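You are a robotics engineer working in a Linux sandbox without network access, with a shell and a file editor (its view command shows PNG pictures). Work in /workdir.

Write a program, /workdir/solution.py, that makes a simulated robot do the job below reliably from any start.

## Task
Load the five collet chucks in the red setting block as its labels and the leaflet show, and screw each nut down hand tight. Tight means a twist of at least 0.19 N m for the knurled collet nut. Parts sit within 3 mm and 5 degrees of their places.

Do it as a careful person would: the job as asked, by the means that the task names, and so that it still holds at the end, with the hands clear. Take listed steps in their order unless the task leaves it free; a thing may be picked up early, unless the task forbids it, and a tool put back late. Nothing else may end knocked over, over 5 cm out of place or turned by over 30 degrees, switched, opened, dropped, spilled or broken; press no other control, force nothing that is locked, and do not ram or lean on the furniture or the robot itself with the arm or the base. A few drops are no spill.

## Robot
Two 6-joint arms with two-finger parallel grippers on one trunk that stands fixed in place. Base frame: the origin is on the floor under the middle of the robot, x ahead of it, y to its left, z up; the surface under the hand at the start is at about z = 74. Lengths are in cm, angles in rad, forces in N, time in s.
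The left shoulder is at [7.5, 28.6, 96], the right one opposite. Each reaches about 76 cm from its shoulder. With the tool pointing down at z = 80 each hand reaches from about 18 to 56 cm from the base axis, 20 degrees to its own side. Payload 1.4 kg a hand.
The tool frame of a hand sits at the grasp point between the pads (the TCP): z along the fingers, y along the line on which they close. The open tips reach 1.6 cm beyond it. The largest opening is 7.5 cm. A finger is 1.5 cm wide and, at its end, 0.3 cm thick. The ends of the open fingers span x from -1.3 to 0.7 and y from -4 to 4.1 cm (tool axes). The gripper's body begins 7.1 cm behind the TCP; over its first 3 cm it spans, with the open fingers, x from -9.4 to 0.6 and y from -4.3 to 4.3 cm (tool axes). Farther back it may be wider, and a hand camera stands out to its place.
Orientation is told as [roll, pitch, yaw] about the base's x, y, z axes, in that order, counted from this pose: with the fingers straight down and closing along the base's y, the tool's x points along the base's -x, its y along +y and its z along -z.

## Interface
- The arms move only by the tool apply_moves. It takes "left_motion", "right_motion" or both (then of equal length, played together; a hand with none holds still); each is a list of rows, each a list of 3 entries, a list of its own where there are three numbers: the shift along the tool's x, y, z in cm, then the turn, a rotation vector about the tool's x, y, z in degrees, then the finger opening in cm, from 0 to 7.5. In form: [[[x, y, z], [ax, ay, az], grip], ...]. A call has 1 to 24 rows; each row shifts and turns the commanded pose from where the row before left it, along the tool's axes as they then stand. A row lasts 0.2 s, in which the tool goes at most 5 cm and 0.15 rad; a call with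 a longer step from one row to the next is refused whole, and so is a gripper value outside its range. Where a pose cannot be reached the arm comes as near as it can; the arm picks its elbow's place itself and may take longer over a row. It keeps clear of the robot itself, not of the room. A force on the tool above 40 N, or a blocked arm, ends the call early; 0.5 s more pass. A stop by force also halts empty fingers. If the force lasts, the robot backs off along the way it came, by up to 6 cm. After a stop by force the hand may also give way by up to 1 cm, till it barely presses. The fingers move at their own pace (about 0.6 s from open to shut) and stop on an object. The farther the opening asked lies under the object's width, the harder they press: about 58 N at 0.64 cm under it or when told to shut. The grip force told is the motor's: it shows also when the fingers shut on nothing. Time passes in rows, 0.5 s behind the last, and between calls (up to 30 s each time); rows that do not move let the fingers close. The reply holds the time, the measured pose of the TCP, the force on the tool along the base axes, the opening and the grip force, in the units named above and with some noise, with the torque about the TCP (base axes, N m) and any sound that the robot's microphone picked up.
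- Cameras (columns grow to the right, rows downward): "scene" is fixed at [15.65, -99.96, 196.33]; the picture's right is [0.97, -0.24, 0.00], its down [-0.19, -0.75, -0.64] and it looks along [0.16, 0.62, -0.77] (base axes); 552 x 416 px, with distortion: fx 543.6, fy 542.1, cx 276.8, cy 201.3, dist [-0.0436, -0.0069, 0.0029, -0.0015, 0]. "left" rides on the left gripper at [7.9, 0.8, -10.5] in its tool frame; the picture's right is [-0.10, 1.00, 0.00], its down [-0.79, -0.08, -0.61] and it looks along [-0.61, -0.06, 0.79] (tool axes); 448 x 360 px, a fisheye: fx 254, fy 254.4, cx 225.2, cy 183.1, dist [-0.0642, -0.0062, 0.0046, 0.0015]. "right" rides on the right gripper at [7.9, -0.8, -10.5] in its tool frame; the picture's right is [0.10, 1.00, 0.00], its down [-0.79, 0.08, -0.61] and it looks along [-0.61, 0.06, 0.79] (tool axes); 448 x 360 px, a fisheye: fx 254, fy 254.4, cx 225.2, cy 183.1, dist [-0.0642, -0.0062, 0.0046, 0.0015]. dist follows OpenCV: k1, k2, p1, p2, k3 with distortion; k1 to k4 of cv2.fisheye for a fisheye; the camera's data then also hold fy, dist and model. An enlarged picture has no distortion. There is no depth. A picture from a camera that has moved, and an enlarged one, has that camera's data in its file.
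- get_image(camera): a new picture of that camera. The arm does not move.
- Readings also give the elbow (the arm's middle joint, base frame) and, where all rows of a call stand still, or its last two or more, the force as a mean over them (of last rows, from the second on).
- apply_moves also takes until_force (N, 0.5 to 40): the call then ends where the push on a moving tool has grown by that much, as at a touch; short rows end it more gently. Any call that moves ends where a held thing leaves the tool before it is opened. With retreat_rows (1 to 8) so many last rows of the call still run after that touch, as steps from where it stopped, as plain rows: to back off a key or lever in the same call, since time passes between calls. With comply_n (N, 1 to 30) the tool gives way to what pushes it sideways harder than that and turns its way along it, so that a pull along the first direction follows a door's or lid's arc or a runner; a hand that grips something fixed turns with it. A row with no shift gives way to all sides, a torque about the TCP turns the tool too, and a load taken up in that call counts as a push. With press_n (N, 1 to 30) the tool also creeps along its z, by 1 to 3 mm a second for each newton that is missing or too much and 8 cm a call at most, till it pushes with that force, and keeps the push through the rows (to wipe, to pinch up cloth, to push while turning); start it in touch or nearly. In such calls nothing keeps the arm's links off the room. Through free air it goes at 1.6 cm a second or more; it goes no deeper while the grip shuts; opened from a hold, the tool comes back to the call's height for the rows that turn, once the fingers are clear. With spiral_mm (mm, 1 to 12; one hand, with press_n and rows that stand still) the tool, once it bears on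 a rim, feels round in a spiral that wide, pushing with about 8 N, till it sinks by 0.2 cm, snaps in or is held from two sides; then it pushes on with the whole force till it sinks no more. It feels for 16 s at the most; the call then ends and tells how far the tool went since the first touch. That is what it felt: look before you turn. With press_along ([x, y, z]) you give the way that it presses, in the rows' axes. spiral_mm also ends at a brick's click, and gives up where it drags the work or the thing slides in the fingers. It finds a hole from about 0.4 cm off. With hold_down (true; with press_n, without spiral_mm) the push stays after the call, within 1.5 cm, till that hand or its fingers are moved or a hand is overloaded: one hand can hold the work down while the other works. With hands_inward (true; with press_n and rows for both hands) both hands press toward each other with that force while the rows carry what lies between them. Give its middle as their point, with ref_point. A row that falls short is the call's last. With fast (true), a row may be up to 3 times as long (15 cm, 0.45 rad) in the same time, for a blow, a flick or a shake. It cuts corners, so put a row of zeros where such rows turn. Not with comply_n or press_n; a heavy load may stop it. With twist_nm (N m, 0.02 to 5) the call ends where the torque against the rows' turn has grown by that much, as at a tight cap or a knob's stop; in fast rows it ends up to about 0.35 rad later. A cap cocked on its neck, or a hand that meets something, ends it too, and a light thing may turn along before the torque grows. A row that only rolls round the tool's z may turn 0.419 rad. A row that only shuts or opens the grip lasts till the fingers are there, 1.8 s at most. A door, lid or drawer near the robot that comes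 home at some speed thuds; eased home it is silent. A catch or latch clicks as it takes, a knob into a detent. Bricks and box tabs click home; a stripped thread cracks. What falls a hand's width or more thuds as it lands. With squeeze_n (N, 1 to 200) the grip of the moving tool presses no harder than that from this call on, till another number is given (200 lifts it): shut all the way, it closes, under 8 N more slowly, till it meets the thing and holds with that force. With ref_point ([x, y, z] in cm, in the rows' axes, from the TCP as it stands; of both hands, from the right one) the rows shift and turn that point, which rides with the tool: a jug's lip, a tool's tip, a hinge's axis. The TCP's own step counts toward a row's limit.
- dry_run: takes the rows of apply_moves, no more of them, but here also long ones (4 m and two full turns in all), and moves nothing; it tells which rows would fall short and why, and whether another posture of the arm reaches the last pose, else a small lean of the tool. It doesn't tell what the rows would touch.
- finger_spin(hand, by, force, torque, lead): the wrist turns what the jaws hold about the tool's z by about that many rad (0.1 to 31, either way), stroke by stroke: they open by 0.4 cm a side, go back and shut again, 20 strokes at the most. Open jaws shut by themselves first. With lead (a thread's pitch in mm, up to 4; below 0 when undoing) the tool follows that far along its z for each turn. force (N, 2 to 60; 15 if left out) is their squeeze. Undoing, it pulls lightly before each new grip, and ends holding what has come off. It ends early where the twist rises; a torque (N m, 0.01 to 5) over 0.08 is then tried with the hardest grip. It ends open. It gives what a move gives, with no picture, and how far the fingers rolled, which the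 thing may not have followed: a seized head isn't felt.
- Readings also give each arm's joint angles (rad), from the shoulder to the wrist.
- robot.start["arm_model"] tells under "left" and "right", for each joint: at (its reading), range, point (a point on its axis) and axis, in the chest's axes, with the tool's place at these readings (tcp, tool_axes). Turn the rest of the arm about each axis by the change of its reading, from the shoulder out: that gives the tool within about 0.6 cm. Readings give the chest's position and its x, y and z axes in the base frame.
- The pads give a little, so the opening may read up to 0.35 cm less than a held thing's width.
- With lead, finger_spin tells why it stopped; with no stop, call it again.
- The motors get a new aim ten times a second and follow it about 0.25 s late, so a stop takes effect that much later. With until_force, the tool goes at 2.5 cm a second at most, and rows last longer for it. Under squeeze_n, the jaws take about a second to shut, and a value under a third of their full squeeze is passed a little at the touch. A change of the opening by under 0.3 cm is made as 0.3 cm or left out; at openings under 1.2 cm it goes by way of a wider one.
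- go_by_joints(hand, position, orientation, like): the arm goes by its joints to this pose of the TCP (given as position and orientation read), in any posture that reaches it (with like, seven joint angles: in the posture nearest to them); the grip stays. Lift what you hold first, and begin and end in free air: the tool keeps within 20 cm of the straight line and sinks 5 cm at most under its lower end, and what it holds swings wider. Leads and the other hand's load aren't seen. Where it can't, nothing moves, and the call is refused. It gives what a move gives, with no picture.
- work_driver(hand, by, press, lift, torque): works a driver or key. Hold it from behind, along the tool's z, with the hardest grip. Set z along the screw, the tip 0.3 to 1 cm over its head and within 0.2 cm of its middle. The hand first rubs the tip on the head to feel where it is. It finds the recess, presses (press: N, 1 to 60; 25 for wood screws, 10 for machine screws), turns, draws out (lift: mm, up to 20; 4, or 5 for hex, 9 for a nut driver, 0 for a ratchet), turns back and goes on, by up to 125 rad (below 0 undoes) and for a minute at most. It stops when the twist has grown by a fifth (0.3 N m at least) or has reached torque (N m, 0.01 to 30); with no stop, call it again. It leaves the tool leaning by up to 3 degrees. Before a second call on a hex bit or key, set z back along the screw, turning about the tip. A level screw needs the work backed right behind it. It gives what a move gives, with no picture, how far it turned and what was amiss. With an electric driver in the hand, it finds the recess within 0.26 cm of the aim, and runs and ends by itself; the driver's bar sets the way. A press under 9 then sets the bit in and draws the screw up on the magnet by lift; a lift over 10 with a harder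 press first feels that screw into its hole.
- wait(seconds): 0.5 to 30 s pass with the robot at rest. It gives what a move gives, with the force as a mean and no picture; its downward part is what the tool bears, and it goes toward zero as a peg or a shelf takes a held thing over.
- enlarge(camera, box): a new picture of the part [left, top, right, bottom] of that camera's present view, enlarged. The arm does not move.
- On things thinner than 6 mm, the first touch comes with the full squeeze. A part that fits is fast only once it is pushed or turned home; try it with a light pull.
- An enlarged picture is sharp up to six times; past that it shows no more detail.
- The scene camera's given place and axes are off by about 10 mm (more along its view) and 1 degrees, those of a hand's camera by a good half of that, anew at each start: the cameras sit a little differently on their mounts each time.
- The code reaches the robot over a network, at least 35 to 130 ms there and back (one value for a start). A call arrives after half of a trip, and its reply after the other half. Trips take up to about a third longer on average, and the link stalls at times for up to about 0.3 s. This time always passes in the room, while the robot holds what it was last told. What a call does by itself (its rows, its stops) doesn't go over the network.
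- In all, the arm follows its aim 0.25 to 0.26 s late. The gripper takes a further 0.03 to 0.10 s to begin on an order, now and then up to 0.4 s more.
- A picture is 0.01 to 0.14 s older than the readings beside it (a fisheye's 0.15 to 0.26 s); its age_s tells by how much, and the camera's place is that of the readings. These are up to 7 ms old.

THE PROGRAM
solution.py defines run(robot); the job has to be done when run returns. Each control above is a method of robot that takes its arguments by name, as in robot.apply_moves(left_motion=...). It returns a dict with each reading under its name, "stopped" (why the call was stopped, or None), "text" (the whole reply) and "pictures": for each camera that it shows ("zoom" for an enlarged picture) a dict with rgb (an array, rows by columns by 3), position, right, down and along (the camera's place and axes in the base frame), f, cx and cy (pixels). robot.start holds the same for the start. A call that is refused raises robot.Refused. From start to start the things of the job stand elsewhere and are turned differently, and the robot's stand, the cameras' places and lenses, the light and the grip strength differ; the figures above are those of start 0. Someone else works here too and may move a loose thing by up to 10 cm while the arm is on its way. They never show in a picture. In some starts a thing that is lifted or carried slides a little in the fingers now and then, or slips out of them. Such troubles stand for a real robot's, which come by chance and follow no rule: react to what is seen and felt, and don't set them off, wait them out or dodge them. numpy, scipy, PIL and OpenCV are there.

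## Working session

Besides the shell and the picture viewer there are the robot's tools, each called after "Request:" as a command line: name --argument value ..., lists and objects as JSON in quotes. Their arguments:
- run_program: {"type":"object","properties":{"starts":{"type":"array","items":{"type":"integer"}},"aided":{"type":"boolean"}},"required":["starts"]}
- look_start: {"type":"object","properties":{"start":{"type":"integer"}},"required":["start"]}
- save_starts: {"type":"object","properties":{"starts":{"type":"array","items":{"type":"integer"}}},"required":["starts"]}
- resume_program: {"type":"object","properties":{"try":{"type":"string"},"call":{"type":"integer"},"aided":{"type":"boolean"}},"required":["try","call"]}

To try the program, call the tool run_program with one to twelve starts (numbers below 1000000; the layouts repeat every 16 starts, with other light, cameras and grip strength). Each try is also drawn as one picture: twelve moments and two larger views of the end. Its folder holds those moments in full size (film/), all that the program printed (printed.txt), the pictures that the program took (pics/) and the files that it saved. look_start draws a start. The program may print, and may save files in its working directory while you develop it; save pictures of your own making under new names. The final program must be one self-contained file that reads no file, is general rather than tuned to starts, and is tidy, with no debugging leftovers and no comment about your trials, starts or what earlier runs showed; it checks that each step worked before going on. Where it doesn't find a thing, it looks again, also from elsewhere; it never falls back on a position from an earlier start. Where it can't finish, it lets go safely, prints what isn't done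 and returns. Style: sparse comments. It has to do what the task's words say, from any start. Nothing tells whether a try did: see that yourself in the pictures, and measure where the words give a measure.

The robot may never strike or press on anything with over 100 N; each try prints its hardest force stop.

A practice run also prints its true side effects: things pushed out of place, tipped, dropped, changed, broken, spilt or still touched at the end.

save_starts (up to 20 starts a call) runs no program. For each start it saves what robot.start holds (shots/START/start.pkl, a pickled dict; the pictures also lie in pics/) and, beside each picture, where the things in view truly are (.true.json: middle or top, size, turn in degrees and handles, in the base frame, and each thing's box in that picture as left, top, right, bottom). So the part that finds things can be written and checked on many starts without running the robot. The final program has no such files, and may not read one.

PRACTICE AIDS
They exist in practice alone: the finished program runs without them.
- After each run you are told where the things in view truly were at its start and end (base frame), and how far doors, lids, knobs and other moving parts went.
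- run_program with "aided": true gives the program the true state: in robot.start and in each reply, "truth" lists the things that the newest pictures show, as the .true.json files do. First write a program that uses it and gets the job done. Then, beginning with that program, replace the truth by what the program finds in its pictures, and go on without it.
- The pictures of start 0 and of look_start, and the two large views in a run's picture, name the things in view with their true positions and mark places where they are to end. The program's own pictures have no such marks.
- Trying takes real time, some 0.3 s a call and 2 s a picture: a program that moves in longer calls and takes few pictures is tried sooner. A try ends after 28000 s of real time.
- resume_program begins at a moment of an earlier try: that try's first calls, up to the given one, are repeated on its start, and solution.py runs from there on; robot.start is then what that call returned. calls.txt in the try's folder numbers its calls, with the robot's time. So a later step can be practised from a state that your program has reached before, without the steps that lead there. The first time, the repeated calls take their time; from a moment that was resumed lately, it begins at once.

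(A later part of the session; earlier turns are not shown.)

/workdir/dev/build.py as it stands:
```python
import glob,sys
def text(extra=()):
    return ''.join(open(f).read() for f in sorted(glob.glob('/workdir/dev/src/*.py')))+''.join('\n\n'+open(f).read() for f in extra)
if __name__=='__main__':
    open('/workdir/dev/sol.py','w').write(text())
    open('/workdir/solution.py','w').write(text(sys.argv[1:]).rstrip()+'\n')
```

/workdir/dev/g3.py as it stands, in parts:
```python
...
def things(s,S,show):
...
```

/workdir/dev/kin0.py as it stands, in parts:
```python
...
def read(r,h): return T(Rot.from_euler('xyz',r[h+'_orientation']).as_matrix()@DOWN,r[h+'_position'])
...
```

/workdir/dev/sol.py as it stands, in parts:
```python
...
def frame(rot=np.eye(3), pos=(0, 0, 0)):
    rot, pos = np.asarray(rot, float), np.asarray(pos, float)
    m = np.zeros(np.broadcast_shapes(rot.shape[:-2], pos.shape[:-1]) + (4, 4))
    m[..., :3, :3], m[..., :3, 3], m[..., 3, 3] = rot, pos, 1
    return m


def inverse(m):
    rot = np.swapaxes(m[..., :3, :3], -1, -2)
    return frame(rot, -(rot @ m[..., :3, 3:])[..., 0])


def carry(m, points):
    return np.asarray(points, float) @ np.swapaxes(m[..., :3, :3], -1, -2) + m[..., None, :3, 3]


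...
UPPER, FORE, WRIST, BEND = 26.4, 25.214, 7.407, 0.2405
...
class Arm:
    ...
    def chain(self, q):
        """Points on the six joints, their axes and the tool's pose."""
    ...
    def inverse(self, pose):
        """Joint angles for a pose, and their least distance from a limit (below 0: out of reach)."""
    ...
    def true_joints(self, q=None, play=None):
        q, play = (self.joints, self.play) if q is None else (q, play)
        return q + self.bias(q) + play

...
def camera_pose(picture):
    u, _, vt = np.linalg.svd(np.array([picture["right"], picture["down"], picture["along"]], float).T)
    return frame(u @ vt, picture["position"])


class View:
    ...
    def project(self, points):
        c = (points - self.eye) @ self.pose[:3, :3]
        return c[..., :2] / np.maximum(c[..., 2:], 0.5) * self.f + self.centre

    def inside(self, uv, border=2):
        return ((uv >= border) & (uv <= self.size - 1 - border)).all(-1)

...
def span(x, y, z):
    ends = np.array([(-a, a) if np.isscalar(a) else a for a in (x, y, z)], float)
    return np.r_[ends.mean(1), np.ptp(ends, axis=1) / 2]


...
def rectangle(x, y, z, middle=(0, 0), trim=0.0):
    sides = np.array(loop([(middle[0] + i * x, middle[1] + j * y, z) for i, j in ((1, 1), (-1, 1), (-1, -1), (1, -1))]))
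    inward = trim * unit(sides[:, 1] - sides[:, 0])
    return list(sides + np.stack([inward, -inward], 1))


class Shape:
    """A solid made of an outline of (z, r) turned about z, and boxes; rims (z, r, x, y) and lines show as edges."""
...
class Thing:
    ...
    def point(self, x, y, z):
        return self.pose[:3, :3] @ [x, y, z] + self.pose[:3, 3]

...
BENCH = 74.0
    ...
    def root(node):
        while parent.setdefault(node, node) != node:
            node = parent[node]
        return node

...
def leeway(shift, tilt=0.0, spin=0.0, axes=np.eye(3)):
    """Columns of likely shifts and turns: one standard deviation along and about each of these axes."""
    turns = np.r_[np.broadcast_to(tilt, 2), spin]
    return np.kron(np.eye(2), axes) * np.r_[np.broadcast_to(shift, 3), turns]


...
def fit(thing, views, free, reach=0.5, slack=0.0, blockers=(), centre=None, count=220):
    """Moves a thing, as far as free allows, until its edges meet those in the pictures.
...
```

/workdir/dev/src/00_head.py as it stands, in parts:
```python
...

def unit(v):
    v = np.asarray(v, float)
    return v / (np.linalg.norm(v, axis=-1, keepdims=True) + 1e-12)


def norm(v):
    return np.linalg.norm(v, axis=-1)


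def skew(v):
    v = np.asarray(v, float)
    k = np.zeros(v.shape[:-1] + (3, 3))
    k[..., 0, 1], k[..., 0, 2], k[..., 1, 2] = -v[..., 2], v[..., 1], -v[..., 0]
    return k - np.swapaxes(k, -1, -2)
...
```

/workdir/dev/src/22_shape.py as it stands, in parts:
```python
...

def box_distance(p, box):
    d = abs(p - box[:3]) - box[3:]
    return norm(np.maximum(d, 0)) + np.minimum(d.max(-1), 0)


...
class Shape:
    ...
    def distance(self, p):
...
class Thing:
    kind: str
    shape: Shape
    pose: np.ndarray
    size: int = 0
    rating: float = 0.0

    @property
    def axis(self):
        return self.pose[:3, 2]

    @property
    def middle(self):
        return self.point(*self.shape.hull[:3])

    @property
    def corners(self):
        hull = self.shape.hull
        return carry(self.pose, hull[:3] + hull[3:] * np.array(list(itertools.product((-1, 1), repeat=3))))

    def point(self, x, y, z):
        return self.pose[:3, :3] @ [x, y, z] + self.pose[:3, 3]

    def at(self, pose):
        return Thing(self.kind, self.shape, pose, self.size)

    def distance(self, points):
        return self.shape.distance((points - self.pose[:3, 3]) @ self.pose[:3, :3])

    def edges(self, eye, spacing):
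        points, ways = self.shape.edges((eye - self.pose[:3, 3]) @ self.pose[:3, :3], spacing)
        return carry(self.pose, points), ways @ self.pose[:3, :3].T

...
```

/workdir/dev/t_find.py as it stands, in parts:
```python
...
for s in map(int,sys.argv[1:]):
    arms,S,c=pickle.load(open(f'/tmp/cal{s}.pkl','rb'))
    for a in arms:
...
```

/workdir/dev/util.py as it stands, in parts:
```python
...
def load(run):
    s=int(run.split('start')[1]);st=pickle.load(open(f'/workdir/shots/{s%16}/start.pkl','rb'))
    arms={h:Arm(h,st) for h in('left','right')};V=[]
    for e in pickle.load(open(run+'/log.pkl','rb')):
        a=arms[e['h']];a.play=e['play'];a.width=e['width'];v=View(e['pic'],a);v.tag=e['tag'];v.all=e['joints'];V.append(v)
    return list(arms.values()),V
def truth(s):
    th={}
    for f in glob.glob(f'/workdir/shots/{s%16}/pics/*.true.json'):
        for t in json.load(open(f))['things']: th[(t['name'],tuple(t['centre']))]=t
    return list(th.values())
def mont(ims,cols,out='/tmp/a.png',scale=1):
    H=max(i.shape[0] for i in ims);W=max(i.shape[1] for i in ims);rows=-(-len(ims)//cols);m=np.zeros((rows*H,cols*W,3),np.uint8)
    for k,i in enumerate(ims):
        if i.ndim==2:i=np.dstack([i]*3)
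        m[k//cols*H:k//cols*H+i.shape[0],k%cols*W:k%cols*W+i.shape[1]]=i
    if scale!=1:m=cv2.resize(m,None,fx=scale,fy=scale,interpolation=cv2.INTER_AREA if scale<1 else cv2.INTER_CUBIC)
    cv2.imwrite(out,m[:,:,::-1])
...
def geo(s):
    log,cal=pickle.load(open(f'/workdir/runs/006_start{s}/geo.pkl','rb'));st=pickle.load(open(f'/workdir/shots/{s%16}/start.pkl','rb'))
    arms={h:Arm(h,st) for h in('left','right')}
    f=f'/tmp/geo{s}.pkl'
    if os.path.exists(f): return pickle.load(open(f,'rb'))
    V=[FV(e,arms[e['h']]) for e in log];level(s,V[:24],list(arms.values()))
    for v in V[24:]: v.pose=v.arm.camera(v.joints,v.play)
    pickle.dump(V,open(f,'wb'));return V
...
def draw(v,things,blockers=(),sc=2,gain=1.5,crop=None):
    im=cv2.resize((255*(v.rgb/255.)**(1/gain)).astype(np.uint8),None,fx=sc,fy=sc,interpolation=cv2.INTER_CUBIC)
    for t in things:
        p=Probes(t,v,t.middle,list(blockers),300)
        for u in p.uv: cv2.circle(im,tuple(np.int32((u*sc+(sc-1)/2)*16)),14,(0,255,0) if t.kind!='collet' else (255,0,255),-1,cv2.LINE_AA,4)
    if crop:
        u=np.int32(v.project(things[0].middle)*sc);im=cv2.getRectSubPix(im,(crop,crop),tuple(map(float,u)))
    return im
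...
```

View /workdir/start0/pics/000_scene.png

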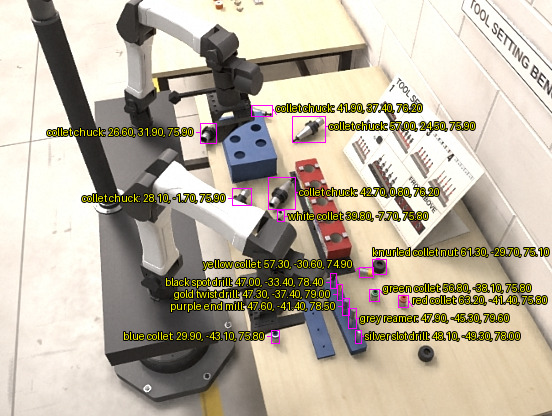

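```bash
cd /workdir/dev; cat > /tmp/q.py <<'E'
from util import *
for s in (0,5,9):
    st=pickle.load(open(f'/workdir/shots/{s}/start.pkl','rb'));p=st['pictures']['scene'];M=camera_pose(p)
    K=np.array([[p['f'],0,p['cx']],[0,p['fy'],p['cy']],[0,0,1]])
    im=cv2.resize(p['rgb'],None,fx=2,fy=2,interpolation=cv2.INTER_CUBIC)
    def pr(P):
        c=carry(inverse(M),P);return cv2.projectPoints(c,np.zeros(3),np.zeros(3),K,np.array(p['dist'],float))[0][:,0]
    for x in range(-20,21,10):
        u=pr(np.array([[x,y,89.3] for y in range(-50,51,5)],float));cv2.polylines(im,[np.int32(u*2)],False,(0,255,0),1)
    for y in range(-50,51,10):
        u=pr(np.array([[x,y,89.3] for x in range(-20,21,5)],float));cv2.polylines(im,[np.int32(u*2)],False,(255,0,0) if y==0 else (0,255,0),1)
    if s==0: ims=[]
    ims.append(im[:,:640])
mont(ims,3,scale=.8)
E
PYTHONPATH=. python3 /tmp/q.py
```

```text
Traceback (most recent call last):
  File "/tmp/q.py", line 1, in <module>
    from util import *
  File "/workdir/dev/util.py", line 3, in <module>
    from sol import *
  File "/workdir/dev/sol.py", line 5, in <module>
    import cv2
ModuleNotFoundError: No module named 'cv2'
```

View /tmp/a.png

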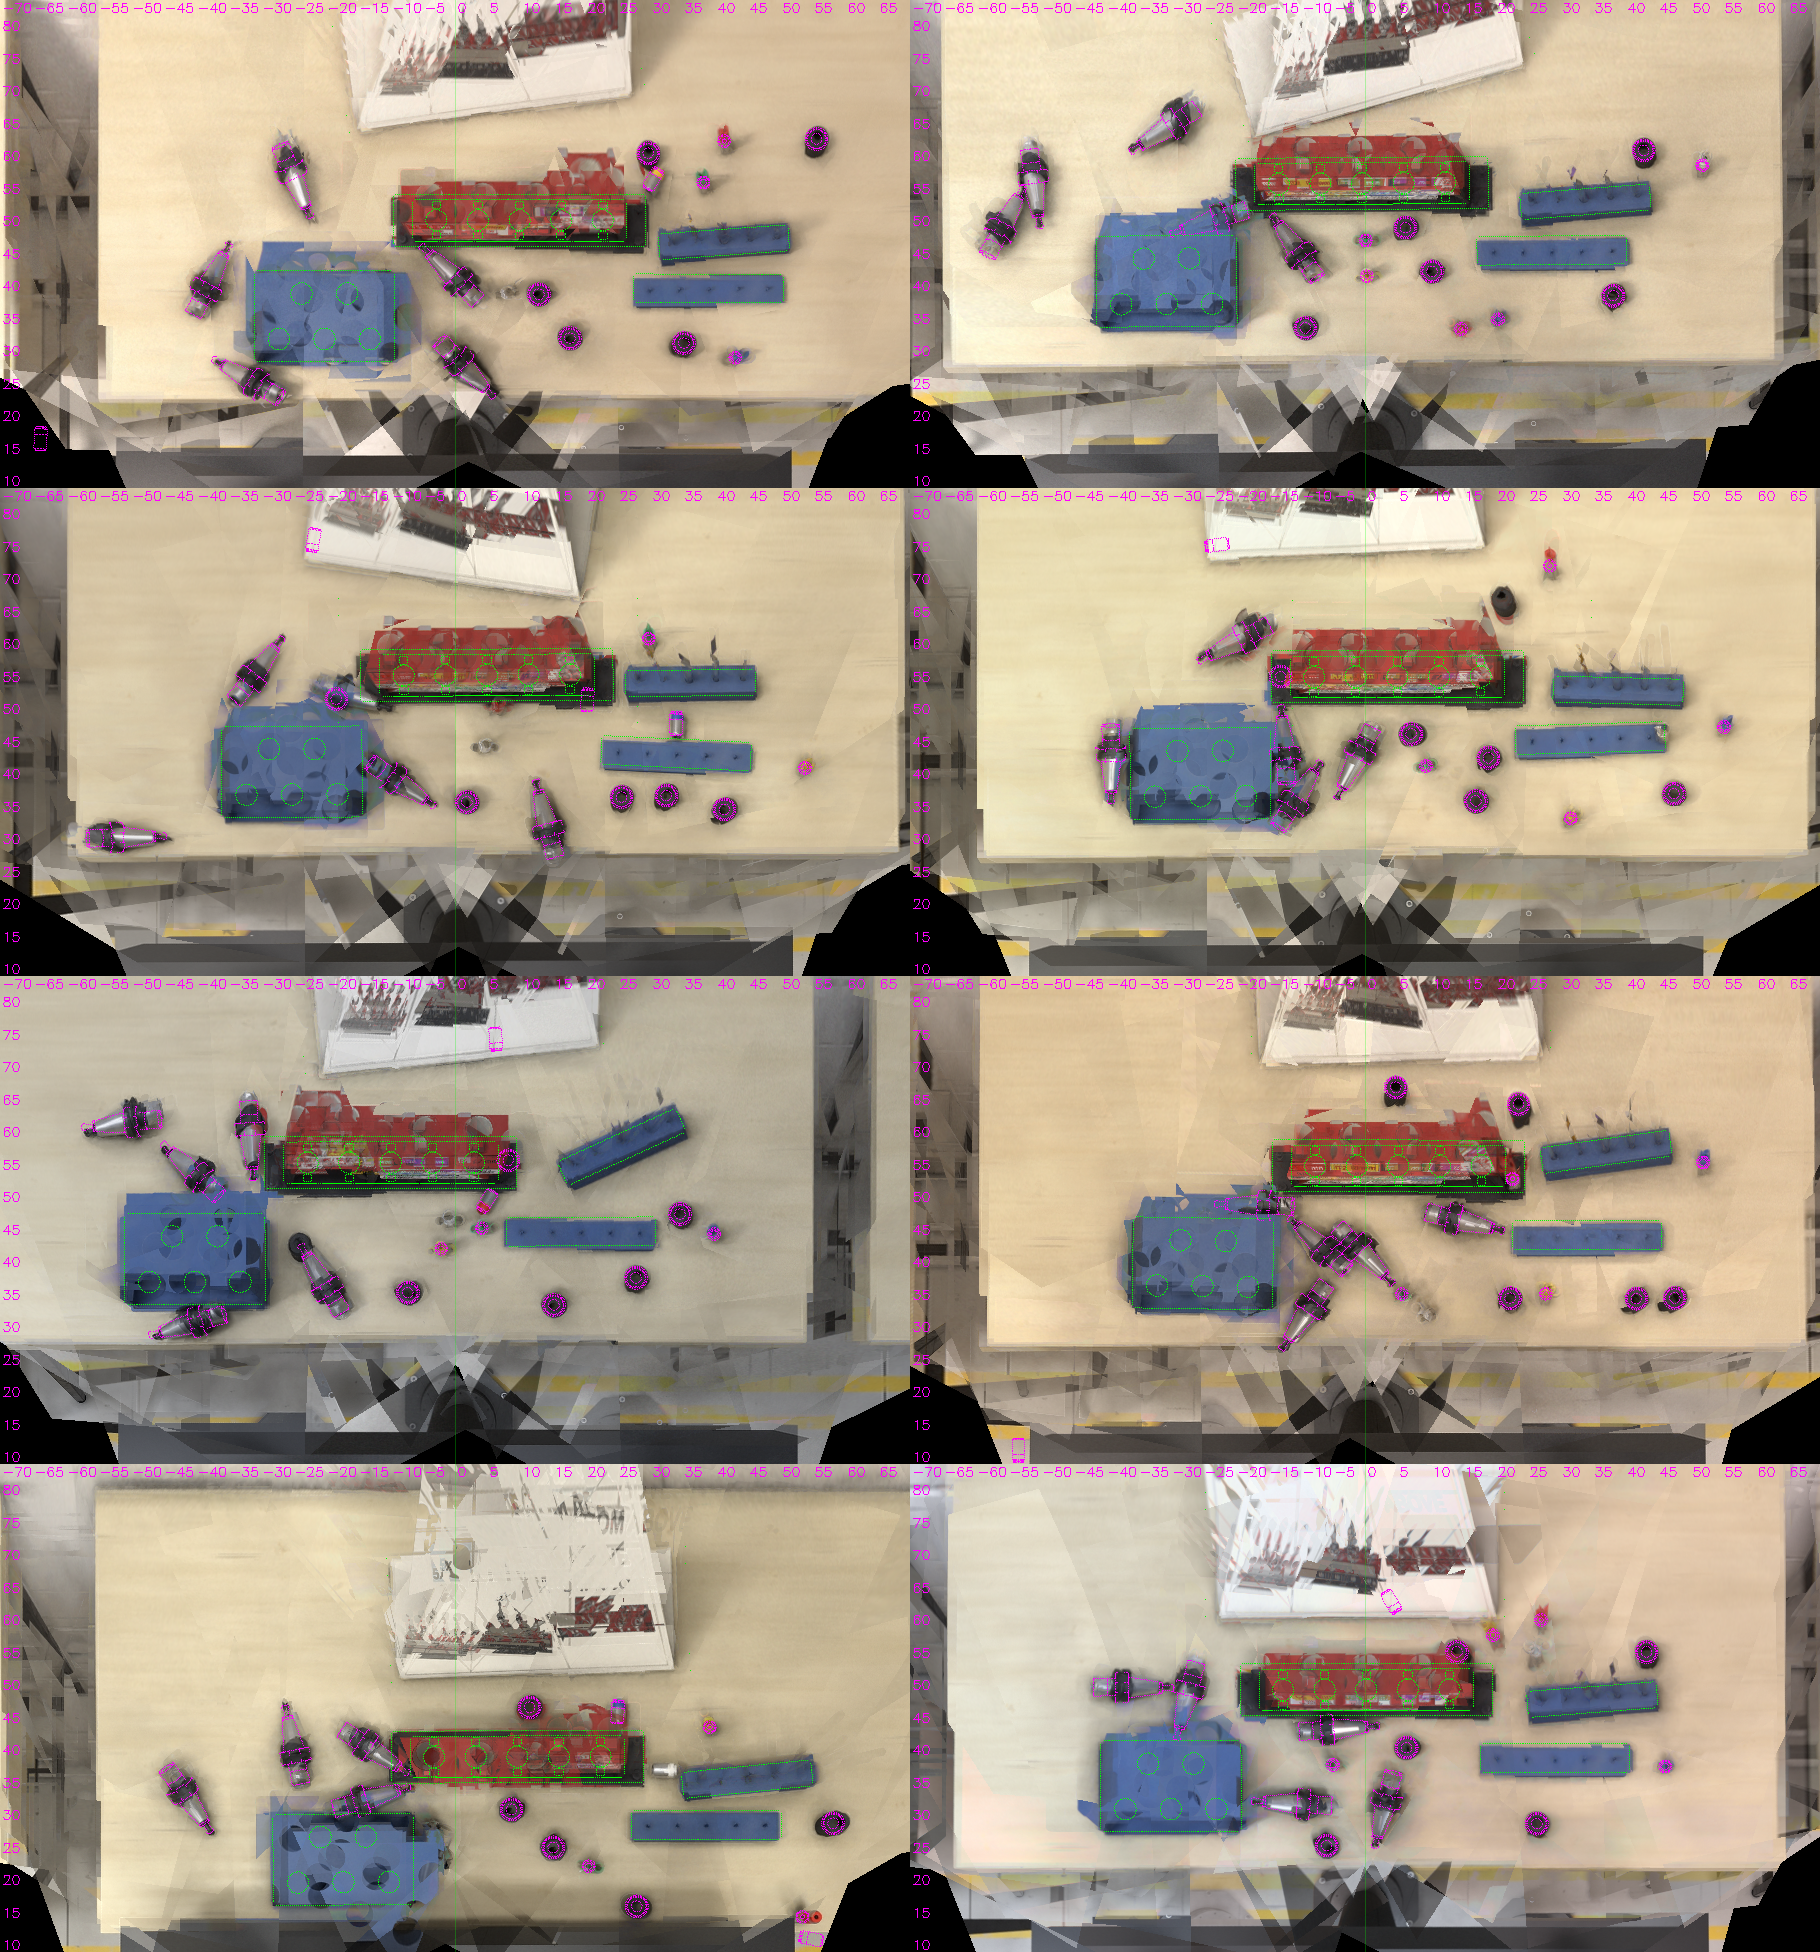

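```bash
cd /workdir/dev; cp /tmp/q.py q.py; python3 q.py; echo $PYTHONPATH
```

```text
(no output)
```

View /tmp/a.png

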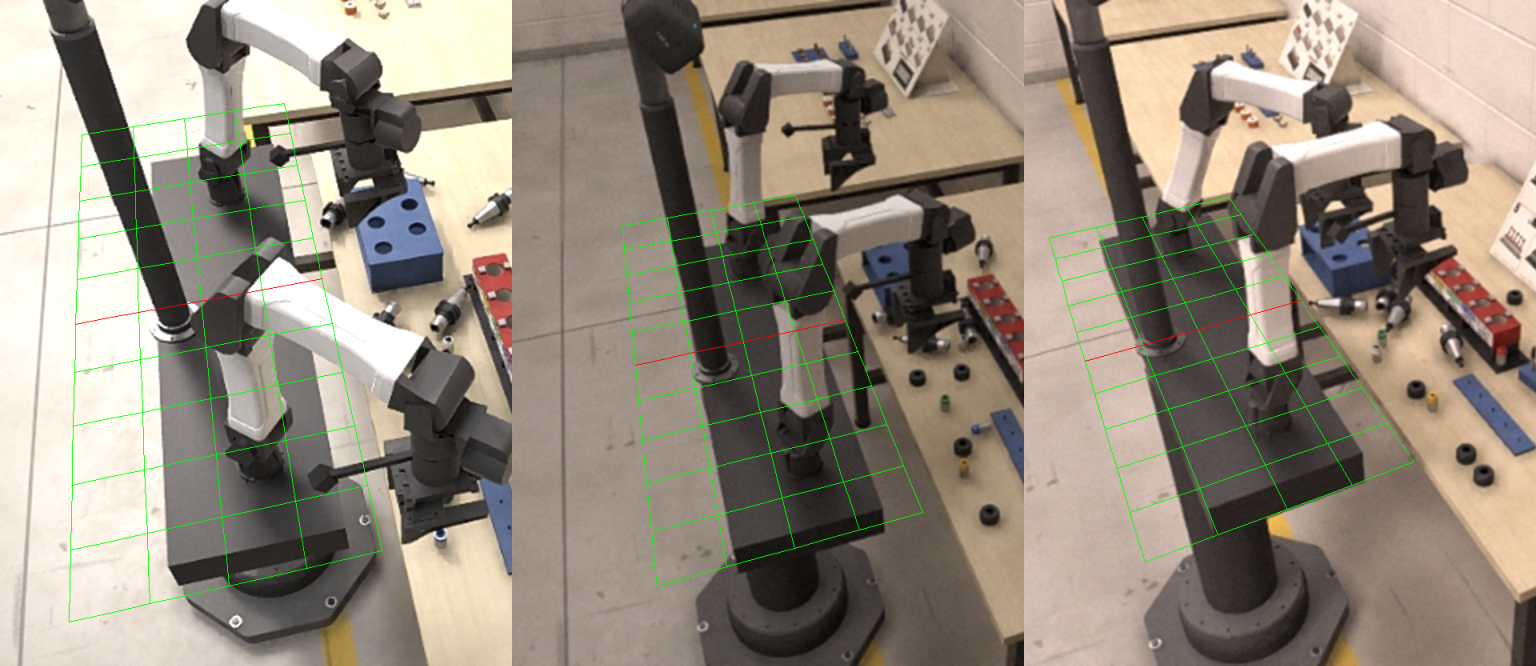

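```bash
cd /workdir/dev; cat > q.py <<'E'
from util import *
def ray(s,u,v,off):
    st=pickle.load(open(f'/workdir/shots/{s}/start.pkl','rb'));p=st['pictures']['scene'];M=camera_pose(p)
    K=np.array([[p['f'],0,p['cx']],[0,p['fy'],p['cy']],[0,0,1]])
    x=cv2.undistortPoints(np.array([[[(u-off)/1.6,v/1.6]]]),K,np.array(p['dist'],float))[0,0]
    return M[:3,3],M[:3,:3]@np.r_[x,1]
for z in (78,80,82,84):
    print(z)
    for s,off,pts in ((0,0,[(262,466),(225,198),(172,566),(343,528),(152,160),(274,145),(173,330)]),(5,512,[(803,468),(747,270),(737,555),(882,510),(716,370)]),(9,1024,[(1272,425),(1182,243),(1215,505),(1363,453),(1101,240),(1160,345)])):
        out=[]
        for u,v in pts:
            e,r=ray(s,u,v,off);out.append((e+r*(z-e[2])/r[2])[:2].round(0).tolist())
        print('  ',out)
E
python3 q.py; cat /workdir/start0/pics/000_scene.json | head -30 | tr -d '\n ' | cut -c1-600
```

```text
78
   [[5.0, -26.0], [5.0, 37.0], [-9.0, -40.0], [16.0, -40.0], [-9.0, 53.0], [16.0, 52.0], [-7.0, 5.0]]
   [[5.0, -25.0], [5.0, 40.0], [-9.0, -40.0], [16.0, -39.0], [-6.0, 7.0]]
   [[6.0, -19.0], [8.0, 54.0], [-8.0, -33.0], [18.0, -33.0], [-9.0, 66.0], [-6.0, 15.0]]
80
   [[5.0, -28.0], [5.0, 35.0], [-9.0, -41.0], [16.0, -41.0], [-9.0, 51.0], [16.0, 49.0], [-7.0, 3.0]]
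   [[5.0, -27.0], [5.0, 37.0], [-9.0, -41.0], [16.0, -40.0], [-6.0, 4.0]]
   [[6.0, -21.0], [7.0, 51.0], [-8.0, -35.0], [17.0, -35.0], [-9.0, 62.0], [-6.0, 12.0]]
82
   [[5.0, -29.0], [5.0, 33.0], [-9.0, -42.0], [16.0, -42.0], [-8.0, 48.0], [16.0, 47.0], [-6.0, 1.0]]
   [[5.0, -28.0], [5.0, 34.0], [-9.0, -43.0], [15.0, -42.0], [-6.0, 2.0]]
   [[5.0, -23.0], [7.0, 47.0], [-8.0, -37.0], [17.0, -37.0], [-9.0, 58.0], [-6.0, 9.0]]
84
   [[6.0, -30.0], [5.0, 30.0], [-8.0, -43.0], [16.0, -43.0], [-8.0, 45.0], [16.0, 44.0], [-6.0, -0.0]]
   [[5.0, -30.0], [5.0, 31.0], [-9.0, -44.0], [15.0, -43.0], [-6.0, -0.0]]
   [[5.0, -26.0], [6.0, 43.0], [-8.0, -39.0], [16.0, -39.0], [-10.0, 54.0], [-7.0, 6.0]]
{"position":[15.65,-99.96,196.33],"right":[0.97,-0.2433,0.0],"down":[-0.1874,-0.7472,-0.6376],"along":[0.1551,0.6185,-0.7703],"f":543.6,"cx":276.8,"cy":201.3,"fy":542.1,"dist":[-0.0436,-0.0069,0.0029,-0.0015,0],"model":"radial","age_s":0.118}
```

```bash
cd /workdir/dev; cat > q.py <<'E'
from util import *
ims=[]
for s in range(16):
    st=pickle.load(open(f'/workdir/shots/{s}/start.pkl','rb'));p=st['pictures']['scene'];M=camera_pose(p)
    K=np.array([[p['f'],0,p['cx']],[0,p['fy'],p['cy']],[0,0,1]])
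    im=(255*(p['rgb']/255)**.7).astype(np.uint8)
    def pr(P):
        c=carry(inverse(M),P);return cv2.projectPoints(c,np.zeros(3),np.zeros(3),K,np.array(p['dist'],float))[0][:,0]
    for z,col in ((84,(0,255,0)),(89.3,(255,0,0))):
        u=pr(np.array([[-8,-44,z],[16,-44,z],[16,44,z],[-8,44,z]],float));cv2.polylines(im,[np.int32(u)],True,col,1)
    cv2.putText(im,str(s),(5,20),0,.7,(255,0,255),2)
    ims.append(im[:,:400]);print(s,st['chest position'],min(t['centre'][0] for t in truth(s)),end='; ')
mont(ims,4,scale=1)
E
python3 q.py
```

```text
0 [0.0, -0.01, 95.99] 26.6; 1 [0.01, -0.02, 96.01] 26.4; 2 [0.01, -0.01, 96.0] 32.7; 3 [0.01, 0.0, 95.99] 26.7; 4 [-0.0, -0.01, 96.0] 33.5; 5 [-0.0, 0.01, 95.99] 34.7; 6 [0.02, 0.02, 96.01] 31.2; 7 [0.01, 0.0, 96.0] 34.2; 8 [-0.02, -0.01, 95.99] 31.1; 9 [-0.01, -0.01, 96.01] 32.9; 10 [-0.0, 0.01, 96.01] 27.5; 11 [0.0, -0.0, 96.0] 16.3; 12 [0.01, -0.02, 96.0] 32.9; 13 [-0.0, -0.01, 96.0] 27.1; 14 [-0.01, 0.0, 96.0] 33.2; 15 [-0.01, 0.01, 96.01] 30.8; 
```

View /tmp/a.png

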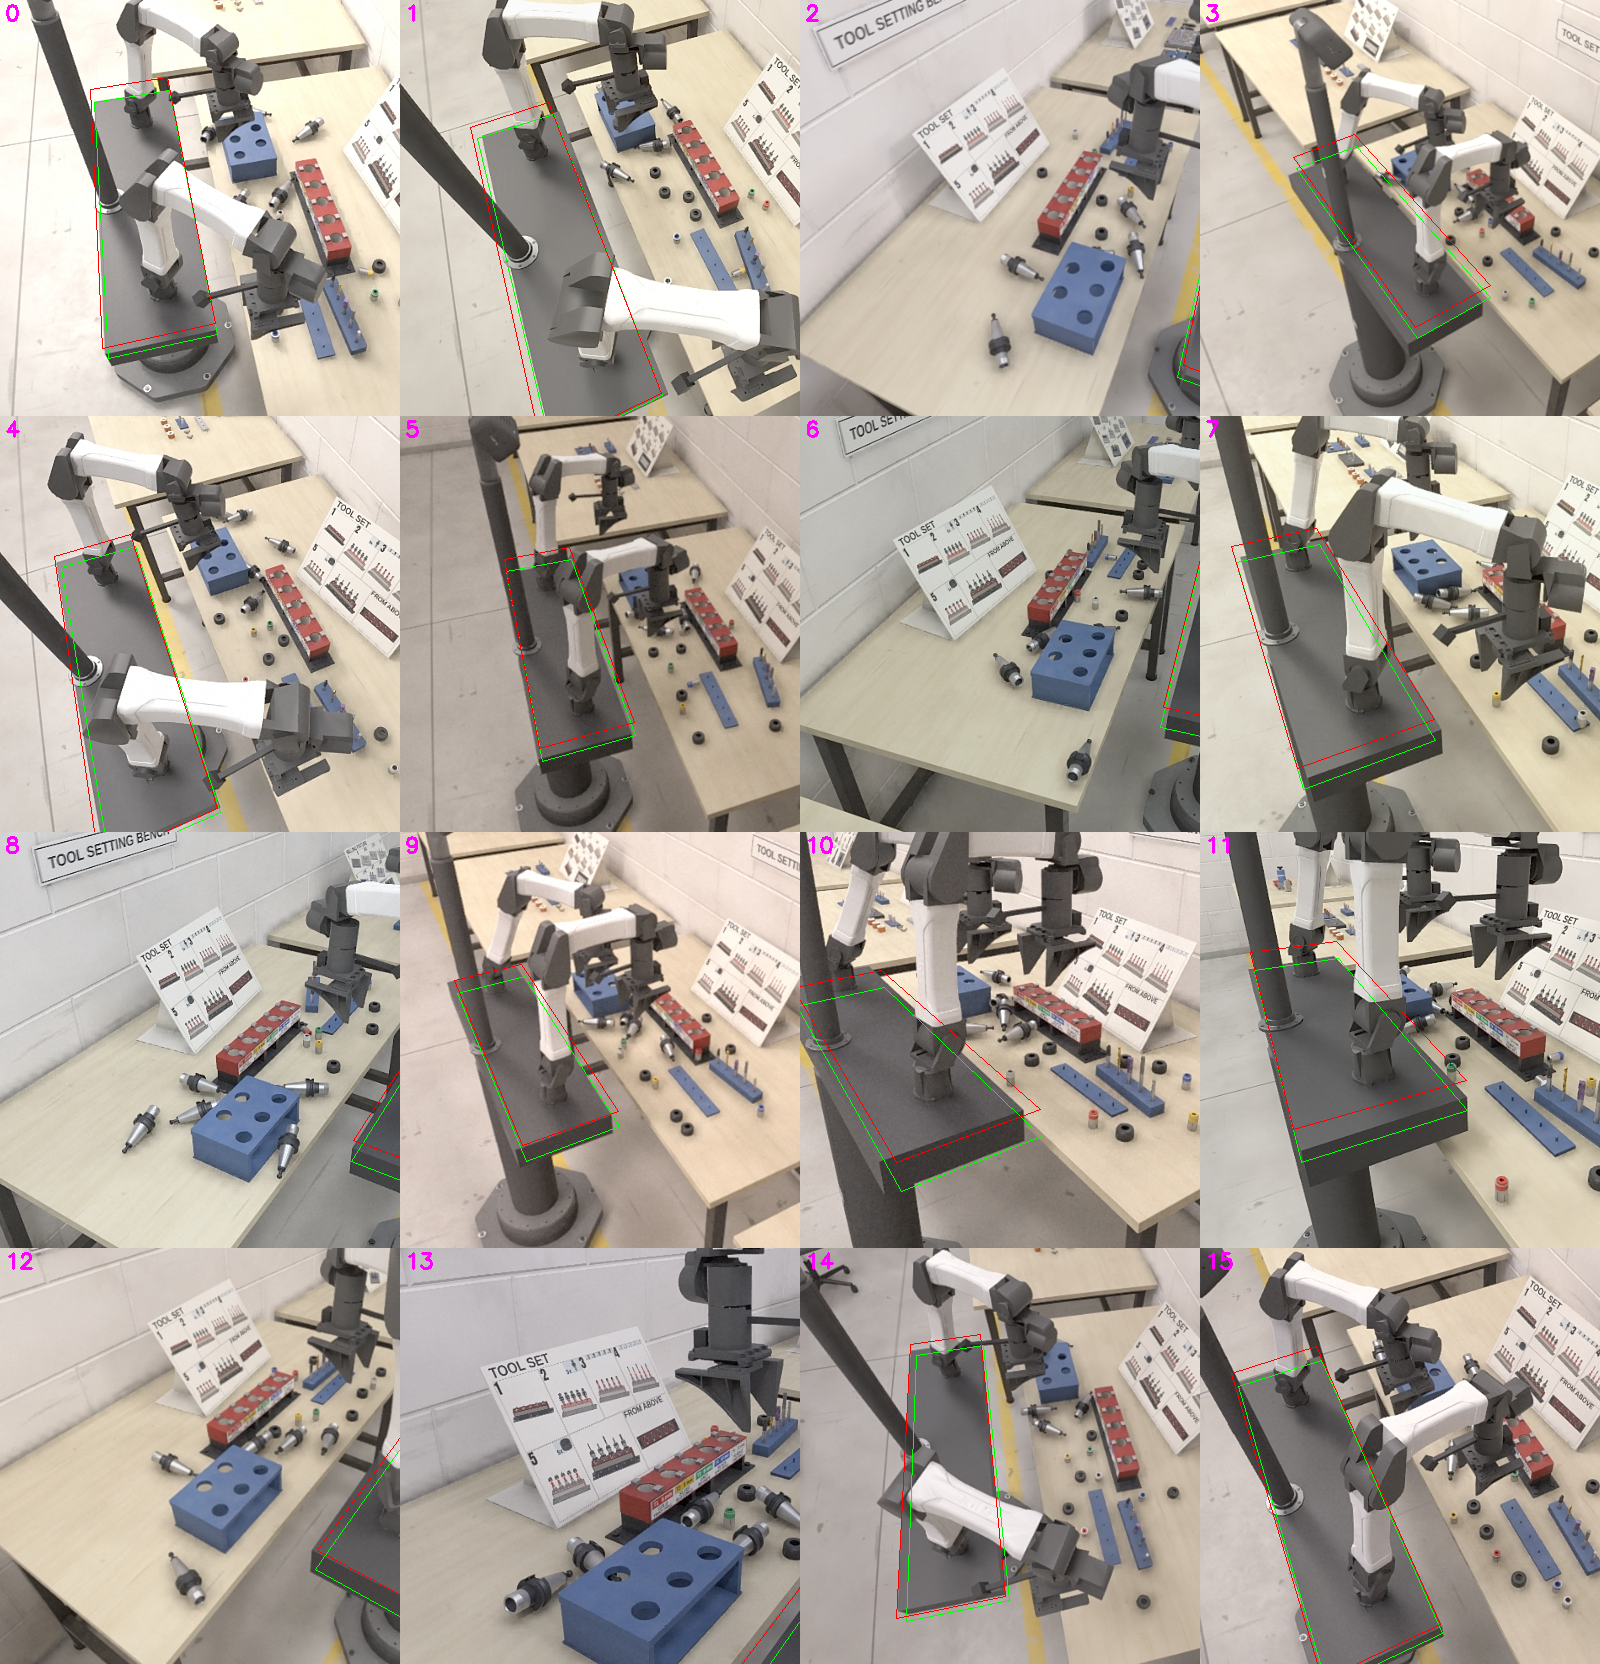

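```bash
cd /workdir/dev; cat > q.py <<'E'
from util import *
import copy
for s in (0,4,11):
    arms,S,c=pickle.load(open(f'/tmp/cal{s}.pkl','rb'))
    best=[]
    sh=Shape(boxes=[span(12,44,(0,4))],lines=[((12,-43,4),(12,43,4))])
    sh2=Shape(boxes=[span(12,44,(0,4))],lines=[((12,-43,0),(12,43,0))])
    vs=[v for v in S if v.inside(v.project(np.array([[16,y,84.] for y in range(-40,41,10)])),5).sum()>2 and v.pose[0,2]<.2]
    ims=[]
    for z0 in (78,80,82,84):
        t=Thing('p',sh,frame(pos=(4,0,z0)));m=fit(t,vs,leeway((1,0,1),0,.003),2.5);print(s,len(vs),round(m,2),t.point(12,0,4),[a.root[0,3].round(2) for a in arms])
        best.append((m,t))
    t=max(best,key=lambda b:b[0])[1]
    if s==11:
        t.shape=Shape(boxes=[span(12,44,(0,4))],lines=rectangle(12,44,4)+rectangle(12,44,0))
        mont([draw(v,[t],sc=1) for v in vs[:8]],4)
E
python3 q.py
```

```text
0 2 0.59 [17.8   0.03 80.56] [np.float64(5.15), np.float64(6.72)]
0 2 0.46 [15.71  0.02 85.31] [np.float64(5.15), np.float64(6.72)]
0 2 0.5 [16.61  0.01 85.83] [np.float64(5.15), np.float64(6.72)]
0 2 0.52 [17.45  0.01 86.34] [np.float64(5.15), np.float64(6.72)]
4 2 0.57 [17.99  0.05 80.22] [np.float64(5.26), np.float64(6.36)]
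4 2 0.55 [16.89  0.04 85.68] [np.float64(5.26), np.float64(6.36)]
4 2 0.52 [17.45  0.05 86.01] [np.float64(5.26), np.float64(6.36)]
4 2 0.53 [17.84  0.03 86.26] [np.float64(5.26), np.float64(6.36)]
11 2 0.45 [16.36  0.08 80.83] [np.float64(6.04), np.float64(6.19)]
11 2 0.42 [17.41  0.08 81.69] [np.float64(6.04), np.float64(6.19)]
11 2 0.33 [15.8   0.02 86.33] [np.float64(6.04), np.float64(6.19)]
11 2 0.34 [16.68  0.02 86.84] [np.float64(6.04), np.float64(6.19)]
```

View /tmp/a.png

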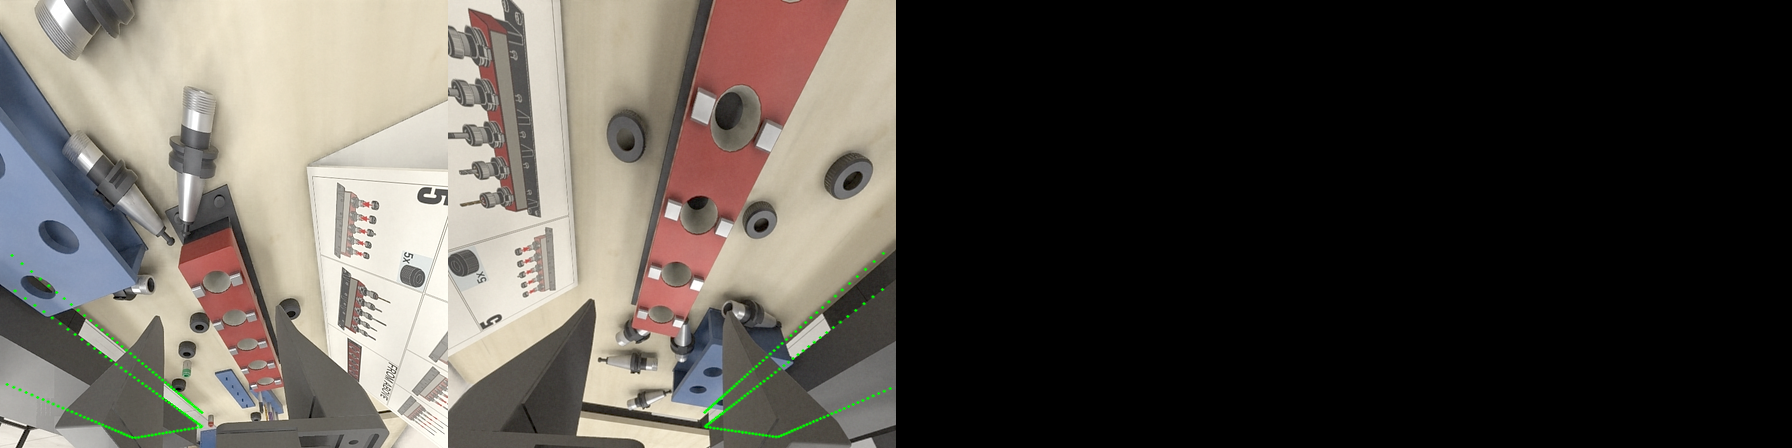

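```bash
cd /workdir/dev
cat > src/26_hand.py <<'E'
# ---------------------------------------------------------------- the robot's own shape

FINGER_ROWS = [(1.45, -0.5, 0.3), (0.8, -1.0, 0.48), (0, -1.75, 0.65), (-1, -2.7, 0.9), (-2, -3.6, 1.25),
               (-3, -4.4, 1.65), (-4.1, -5.8, 2.1), (-5.7, -9.2, 2.4)]
FINGER_BALLS = np.array([(x, t / 2, z, t / 2 + 0.05 * (1.45 - z)) for z, back, t in FINGER_ROWS
                         for x in np.linspace(back + t / 2, 0.65 - t / 2, int((0.65 - back - t) / max(0.6, t)) + 2)])
HAND_BALLS = np.array([(x, y, -8.4, 2.0) for x in np.linspace(-8.3, -0.5, 4) for y in (-3.2, -1.1, 1.1, 3.2)]
                      + [(-4.4, 0, z, 3.7) for z in (-11.5, -14.5, -17.5)]
                      + [(x, 0, -12, 1.4) for x in (0.5, 2.5, 4.5, 6.5)] + [(8.5, y, -11.6, 2.0) for y in (-0.7, 0.7)])
FINGERS = {side: Shape(boxes=[span((back - 0.4, 0.75), sorted((-0.05 * side, (t + 0.15) * side)), (z - 0.3 - t / 2, z + 0.1 + t / 3))
                              for z, back, t in FINGER_ROWS]) for side in (-1, 1)}
HAND = Shape(boxes=[span((-9.4, 0.6), 6, (-7.1, -6.2)), span((-9.4, 0.6), 4.4, (-9.5, -7.1)), span((-7.3, -1.5), 2.9, (-20, -9.5)),
                    span((7, 10), 2, (-13, -10)), span((-2, 8), 0.6, (-12.6, -11.4))])
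LINKS = [Shape(boxes=[span(3.4, 3.4, (-3.4, length + 3.4))]) for length in (UPPER, FORE, WRIST, 7)]
TRUNK = Thing("trunk", Shape(boxes=[span((-8, 16.2), 44.3, (79.8, 86)), span((-12, -1), 5, (86, 190))]
                             + [span((1, 11), (y - 5, y + 5), (86, 100)) for y in (-30, 30)]), frame())


def hand_balls(width):
    """Balls (x, y, z, r) that make up a hand, in the tool's frame."""
    one = FINGER_BALLS + [0, width / 2, 0, 0]
    return np.vstack([one, one * [1, -1, 1, 1], HAND_BALLS])


def part_balls(part, hold):
    """Balls that make up a part, which has this pose in the tool's frame."""
    z, r = part.shape.outline.T
    heights = np.linspace(0.5, part.shape.length - 0.5, int(part.shape.length / 0.8) + 1)
    return np.c_[carry(hold, np.outer(heights, Z)), [r[abs(z - h) < abs(z - h).min() + 0.9].max() for h in heights]]


def arm_balls(arm, q, balls):
    """Middles and radii of the balls of a whole arm, with these riding on its tool."""
    p, axes, tool = arm.chain(q)
    links = [p[..., k, :] + t * (p[..., k + 1, :] - p[..., k, :]) for k, ts in ((1, (0.7, 0.85)), (2, np.arange(6) / 6), (3, (0, 0.5)))
             for t in ts] + [p[..., 4, :] + d * axes[..., 4, :] for d in (0, 4, 7.5)]
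    return np.concatenate([carry(tool, balls[:, :3]), np.stack(links, -2)], -2), np.r_[balls[:, 3], np.full(len(links), 4.4)]


def finger_things(tool, width):
    return [Thing("finger", FINGERS[side], tool @ frame(pos=side * width / 2 * Y)) for side in (-1, 1)]


def arm_things(arm, q=None):
    """An arm as things that are in the way of the other one."""
    p, axes, tool = arm.chain(arm.true_joints() if q is None else q)
    ways = [(p[k], unit(p[k + 1] - p[k]), axes[k]) for k in (1, 2, 3)] + [(p[4], axes[4], tool[:3, 2])]
    links = [Thing("link", shape, frame(np.stack([np.cross(side, way), side, way], 1), at)) for shape, (at, way, side) in zip(LINKS, ways)]
    return finger_things(tool, arm.width) + [Thing("hand", HAND, tool)] + links


def clearance(points, radii, things, most):
    """The least gap, up to some most, between each set of balls and the bench or these things."""
    flat, radii = points.reshape(-1, 3), np.broadcast_to(radii, points.shape[:-1]).ravel()
    if not len(flat):
        return np.zeros(points.shape[:-2])
    room, reach = np.minimum(flat[:, 2] - radii - BENCH, most), radii + most
    low, high = np.ascontiguousarray(flat.T) - reach, np.ascontiguousarray(flat.T) + reach
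    first, last = low.min(1), high.max(1)
    for thing in things:
        a, b = thing.bounds
        if (a < last).all() and (b > first).all():
            near = np.nonzero((low[2] < b[2]) & (high[1] > a[1]) & (low[1] < b[1]) & (high[0] > a[0]) & (low[0] < b[0]))[0]
            near = near[box_distance((flat[near] - thing.pose[:3, 3]) @ thing.pose[:3, :3], thing.shape.hull) < radii[near] + np.maximum(room[near], 0)]
            if len(near):
                room[near] = np.minimum(room[near], thing.distance(flat[near]) - radii[near])
    return room.reshape(points.shape[:-1]).min(-1)


E
python3 - <<'E'
import re
p='/workdir/dev/src/22_shape.py';s=open(p).read()
s=s.replace('''    @property
    def corners(self):
        hull = self.shape.hull
        return carry(self.pose, hull[:3] + hull[3:] * np.array(list(itertools.product((-1, 1), repeat=3))))
''','''    @property
    def corners(self):
        hull = self.shape.hull
        return carry(self.pose, hull[:3] + hull[3:] * CUBE)

    @property
    def bounds(self):
        middle, half = self.middle, abs(self.pose[:3, :3]) @ self.shape.hull[3:]
        return middle - half, middle + half

    @property
    def foot(self):
        return self.pose[:3, 3]

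    @property
    def upright(self):
        return self.axis[2] > 0.9
''')
s=s.replace('''def box_distance(p, box):
    d = abs(p - box[:3]) - box[3:]
    return norm(np.maximum(d, 0)) + np.minimum(d.max(-1), 0)
''','''CUBE = np.array(list(itertools.product((-1, 1), repeat=3)))


def box_distance(p, box):
    x, y, z = np.moveaxis(abs(p - box[:3]) - box[3:], -1, 0)
    return np.sqrt(np.maximum(x, 0) ** 2 + np.maximum(y, 0) ** 2 + np.maximum(z, 0) ** 2) + np.minimum(np.maximum(np.maximum(x, y), z), 0)
''')
open(p,'w').write(s)
p='/workdir/dev/src/00_head.py';s=open(p).read()
s=s.replace('''def unit(v):
    v = np.asarray(v, float)
    return v / (np.linalg.norm(v, axis=-1, keepdims=True) + 1e-12)


def norm(v):
    return np.linalg.norm(v, axis=-1)
''','''def norm(v):
    return np.sqrt(np.einsum("...i,...i", v, v))


def unit(v):
    v = np.asarray(v, float)
    return v / (norm(v)[..., None] + 1e-12)
''')
open(p,'w').write(s)
E
python3 build.py; cat > q.py <<'E'
from util import *
arms,S,c=pickle.load(open(f'/tmp/cal0.pkl','rb'))
V=geo(0);H=[v for v in V if v.tag=='hand'];print(len(H),len(hand_balls(3)))
ims=[]
R=[v.arm for v in V if v.arm.name=='right'][0]
for v in H[0:12:2]:
    tool,w=v.e['tools']['right'];q=R.inverse(tool)[0];P,r=arm_balls(R,q,hand_balls(w));im=(255*(v.rgb/255)**.6).astype(np.uint8)
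    for p,rr in zip(P,r):
        z=(p-v.eye)@v.pose[:3,2]
        if z>5:cv2.circle(im,tuple(np.int32(v.project(p))),int(rr*v.f/z),(0,255,0),1)
    ims.append(im)
mont(ims,3)
E
python3 q.py
```

```text
0 87Traceback (most recent call last):
  File "/workdir/dev/q.py", line 12, in <module>
    mont(ims,3)
    ~~~~^^^^^^^
  File "/workdir/dev/util.py", line 18, in mont
    H=max(i.shape[0] for i in ims);W=max(i.shape[1] for i in ims);rows=-(-len(ims)//cols);m=np.zeros((rows*H,cols*W,3),np.uint8)
ValueError: max() iterable argument is empty
```

View /tmp/a.png

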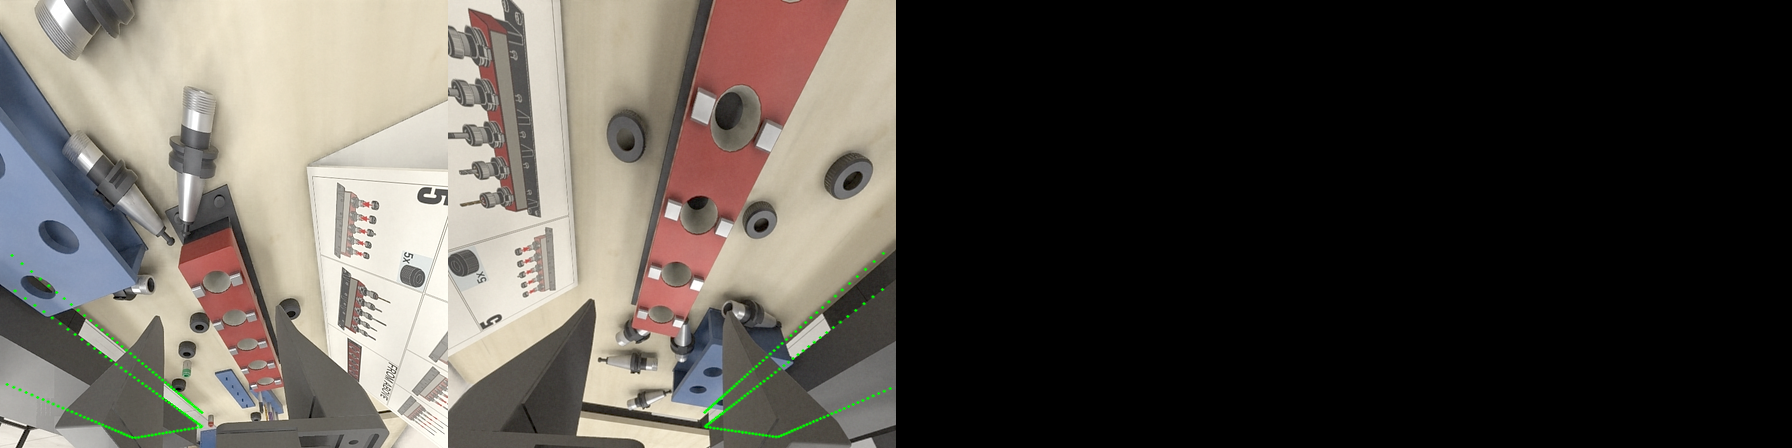

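```bash
cd /workdir/dev; sed -i 's/V=geo(0)/V=geo(1)/' q.py; python3 q.py && echo ok
```

```text
12 87
ok
```

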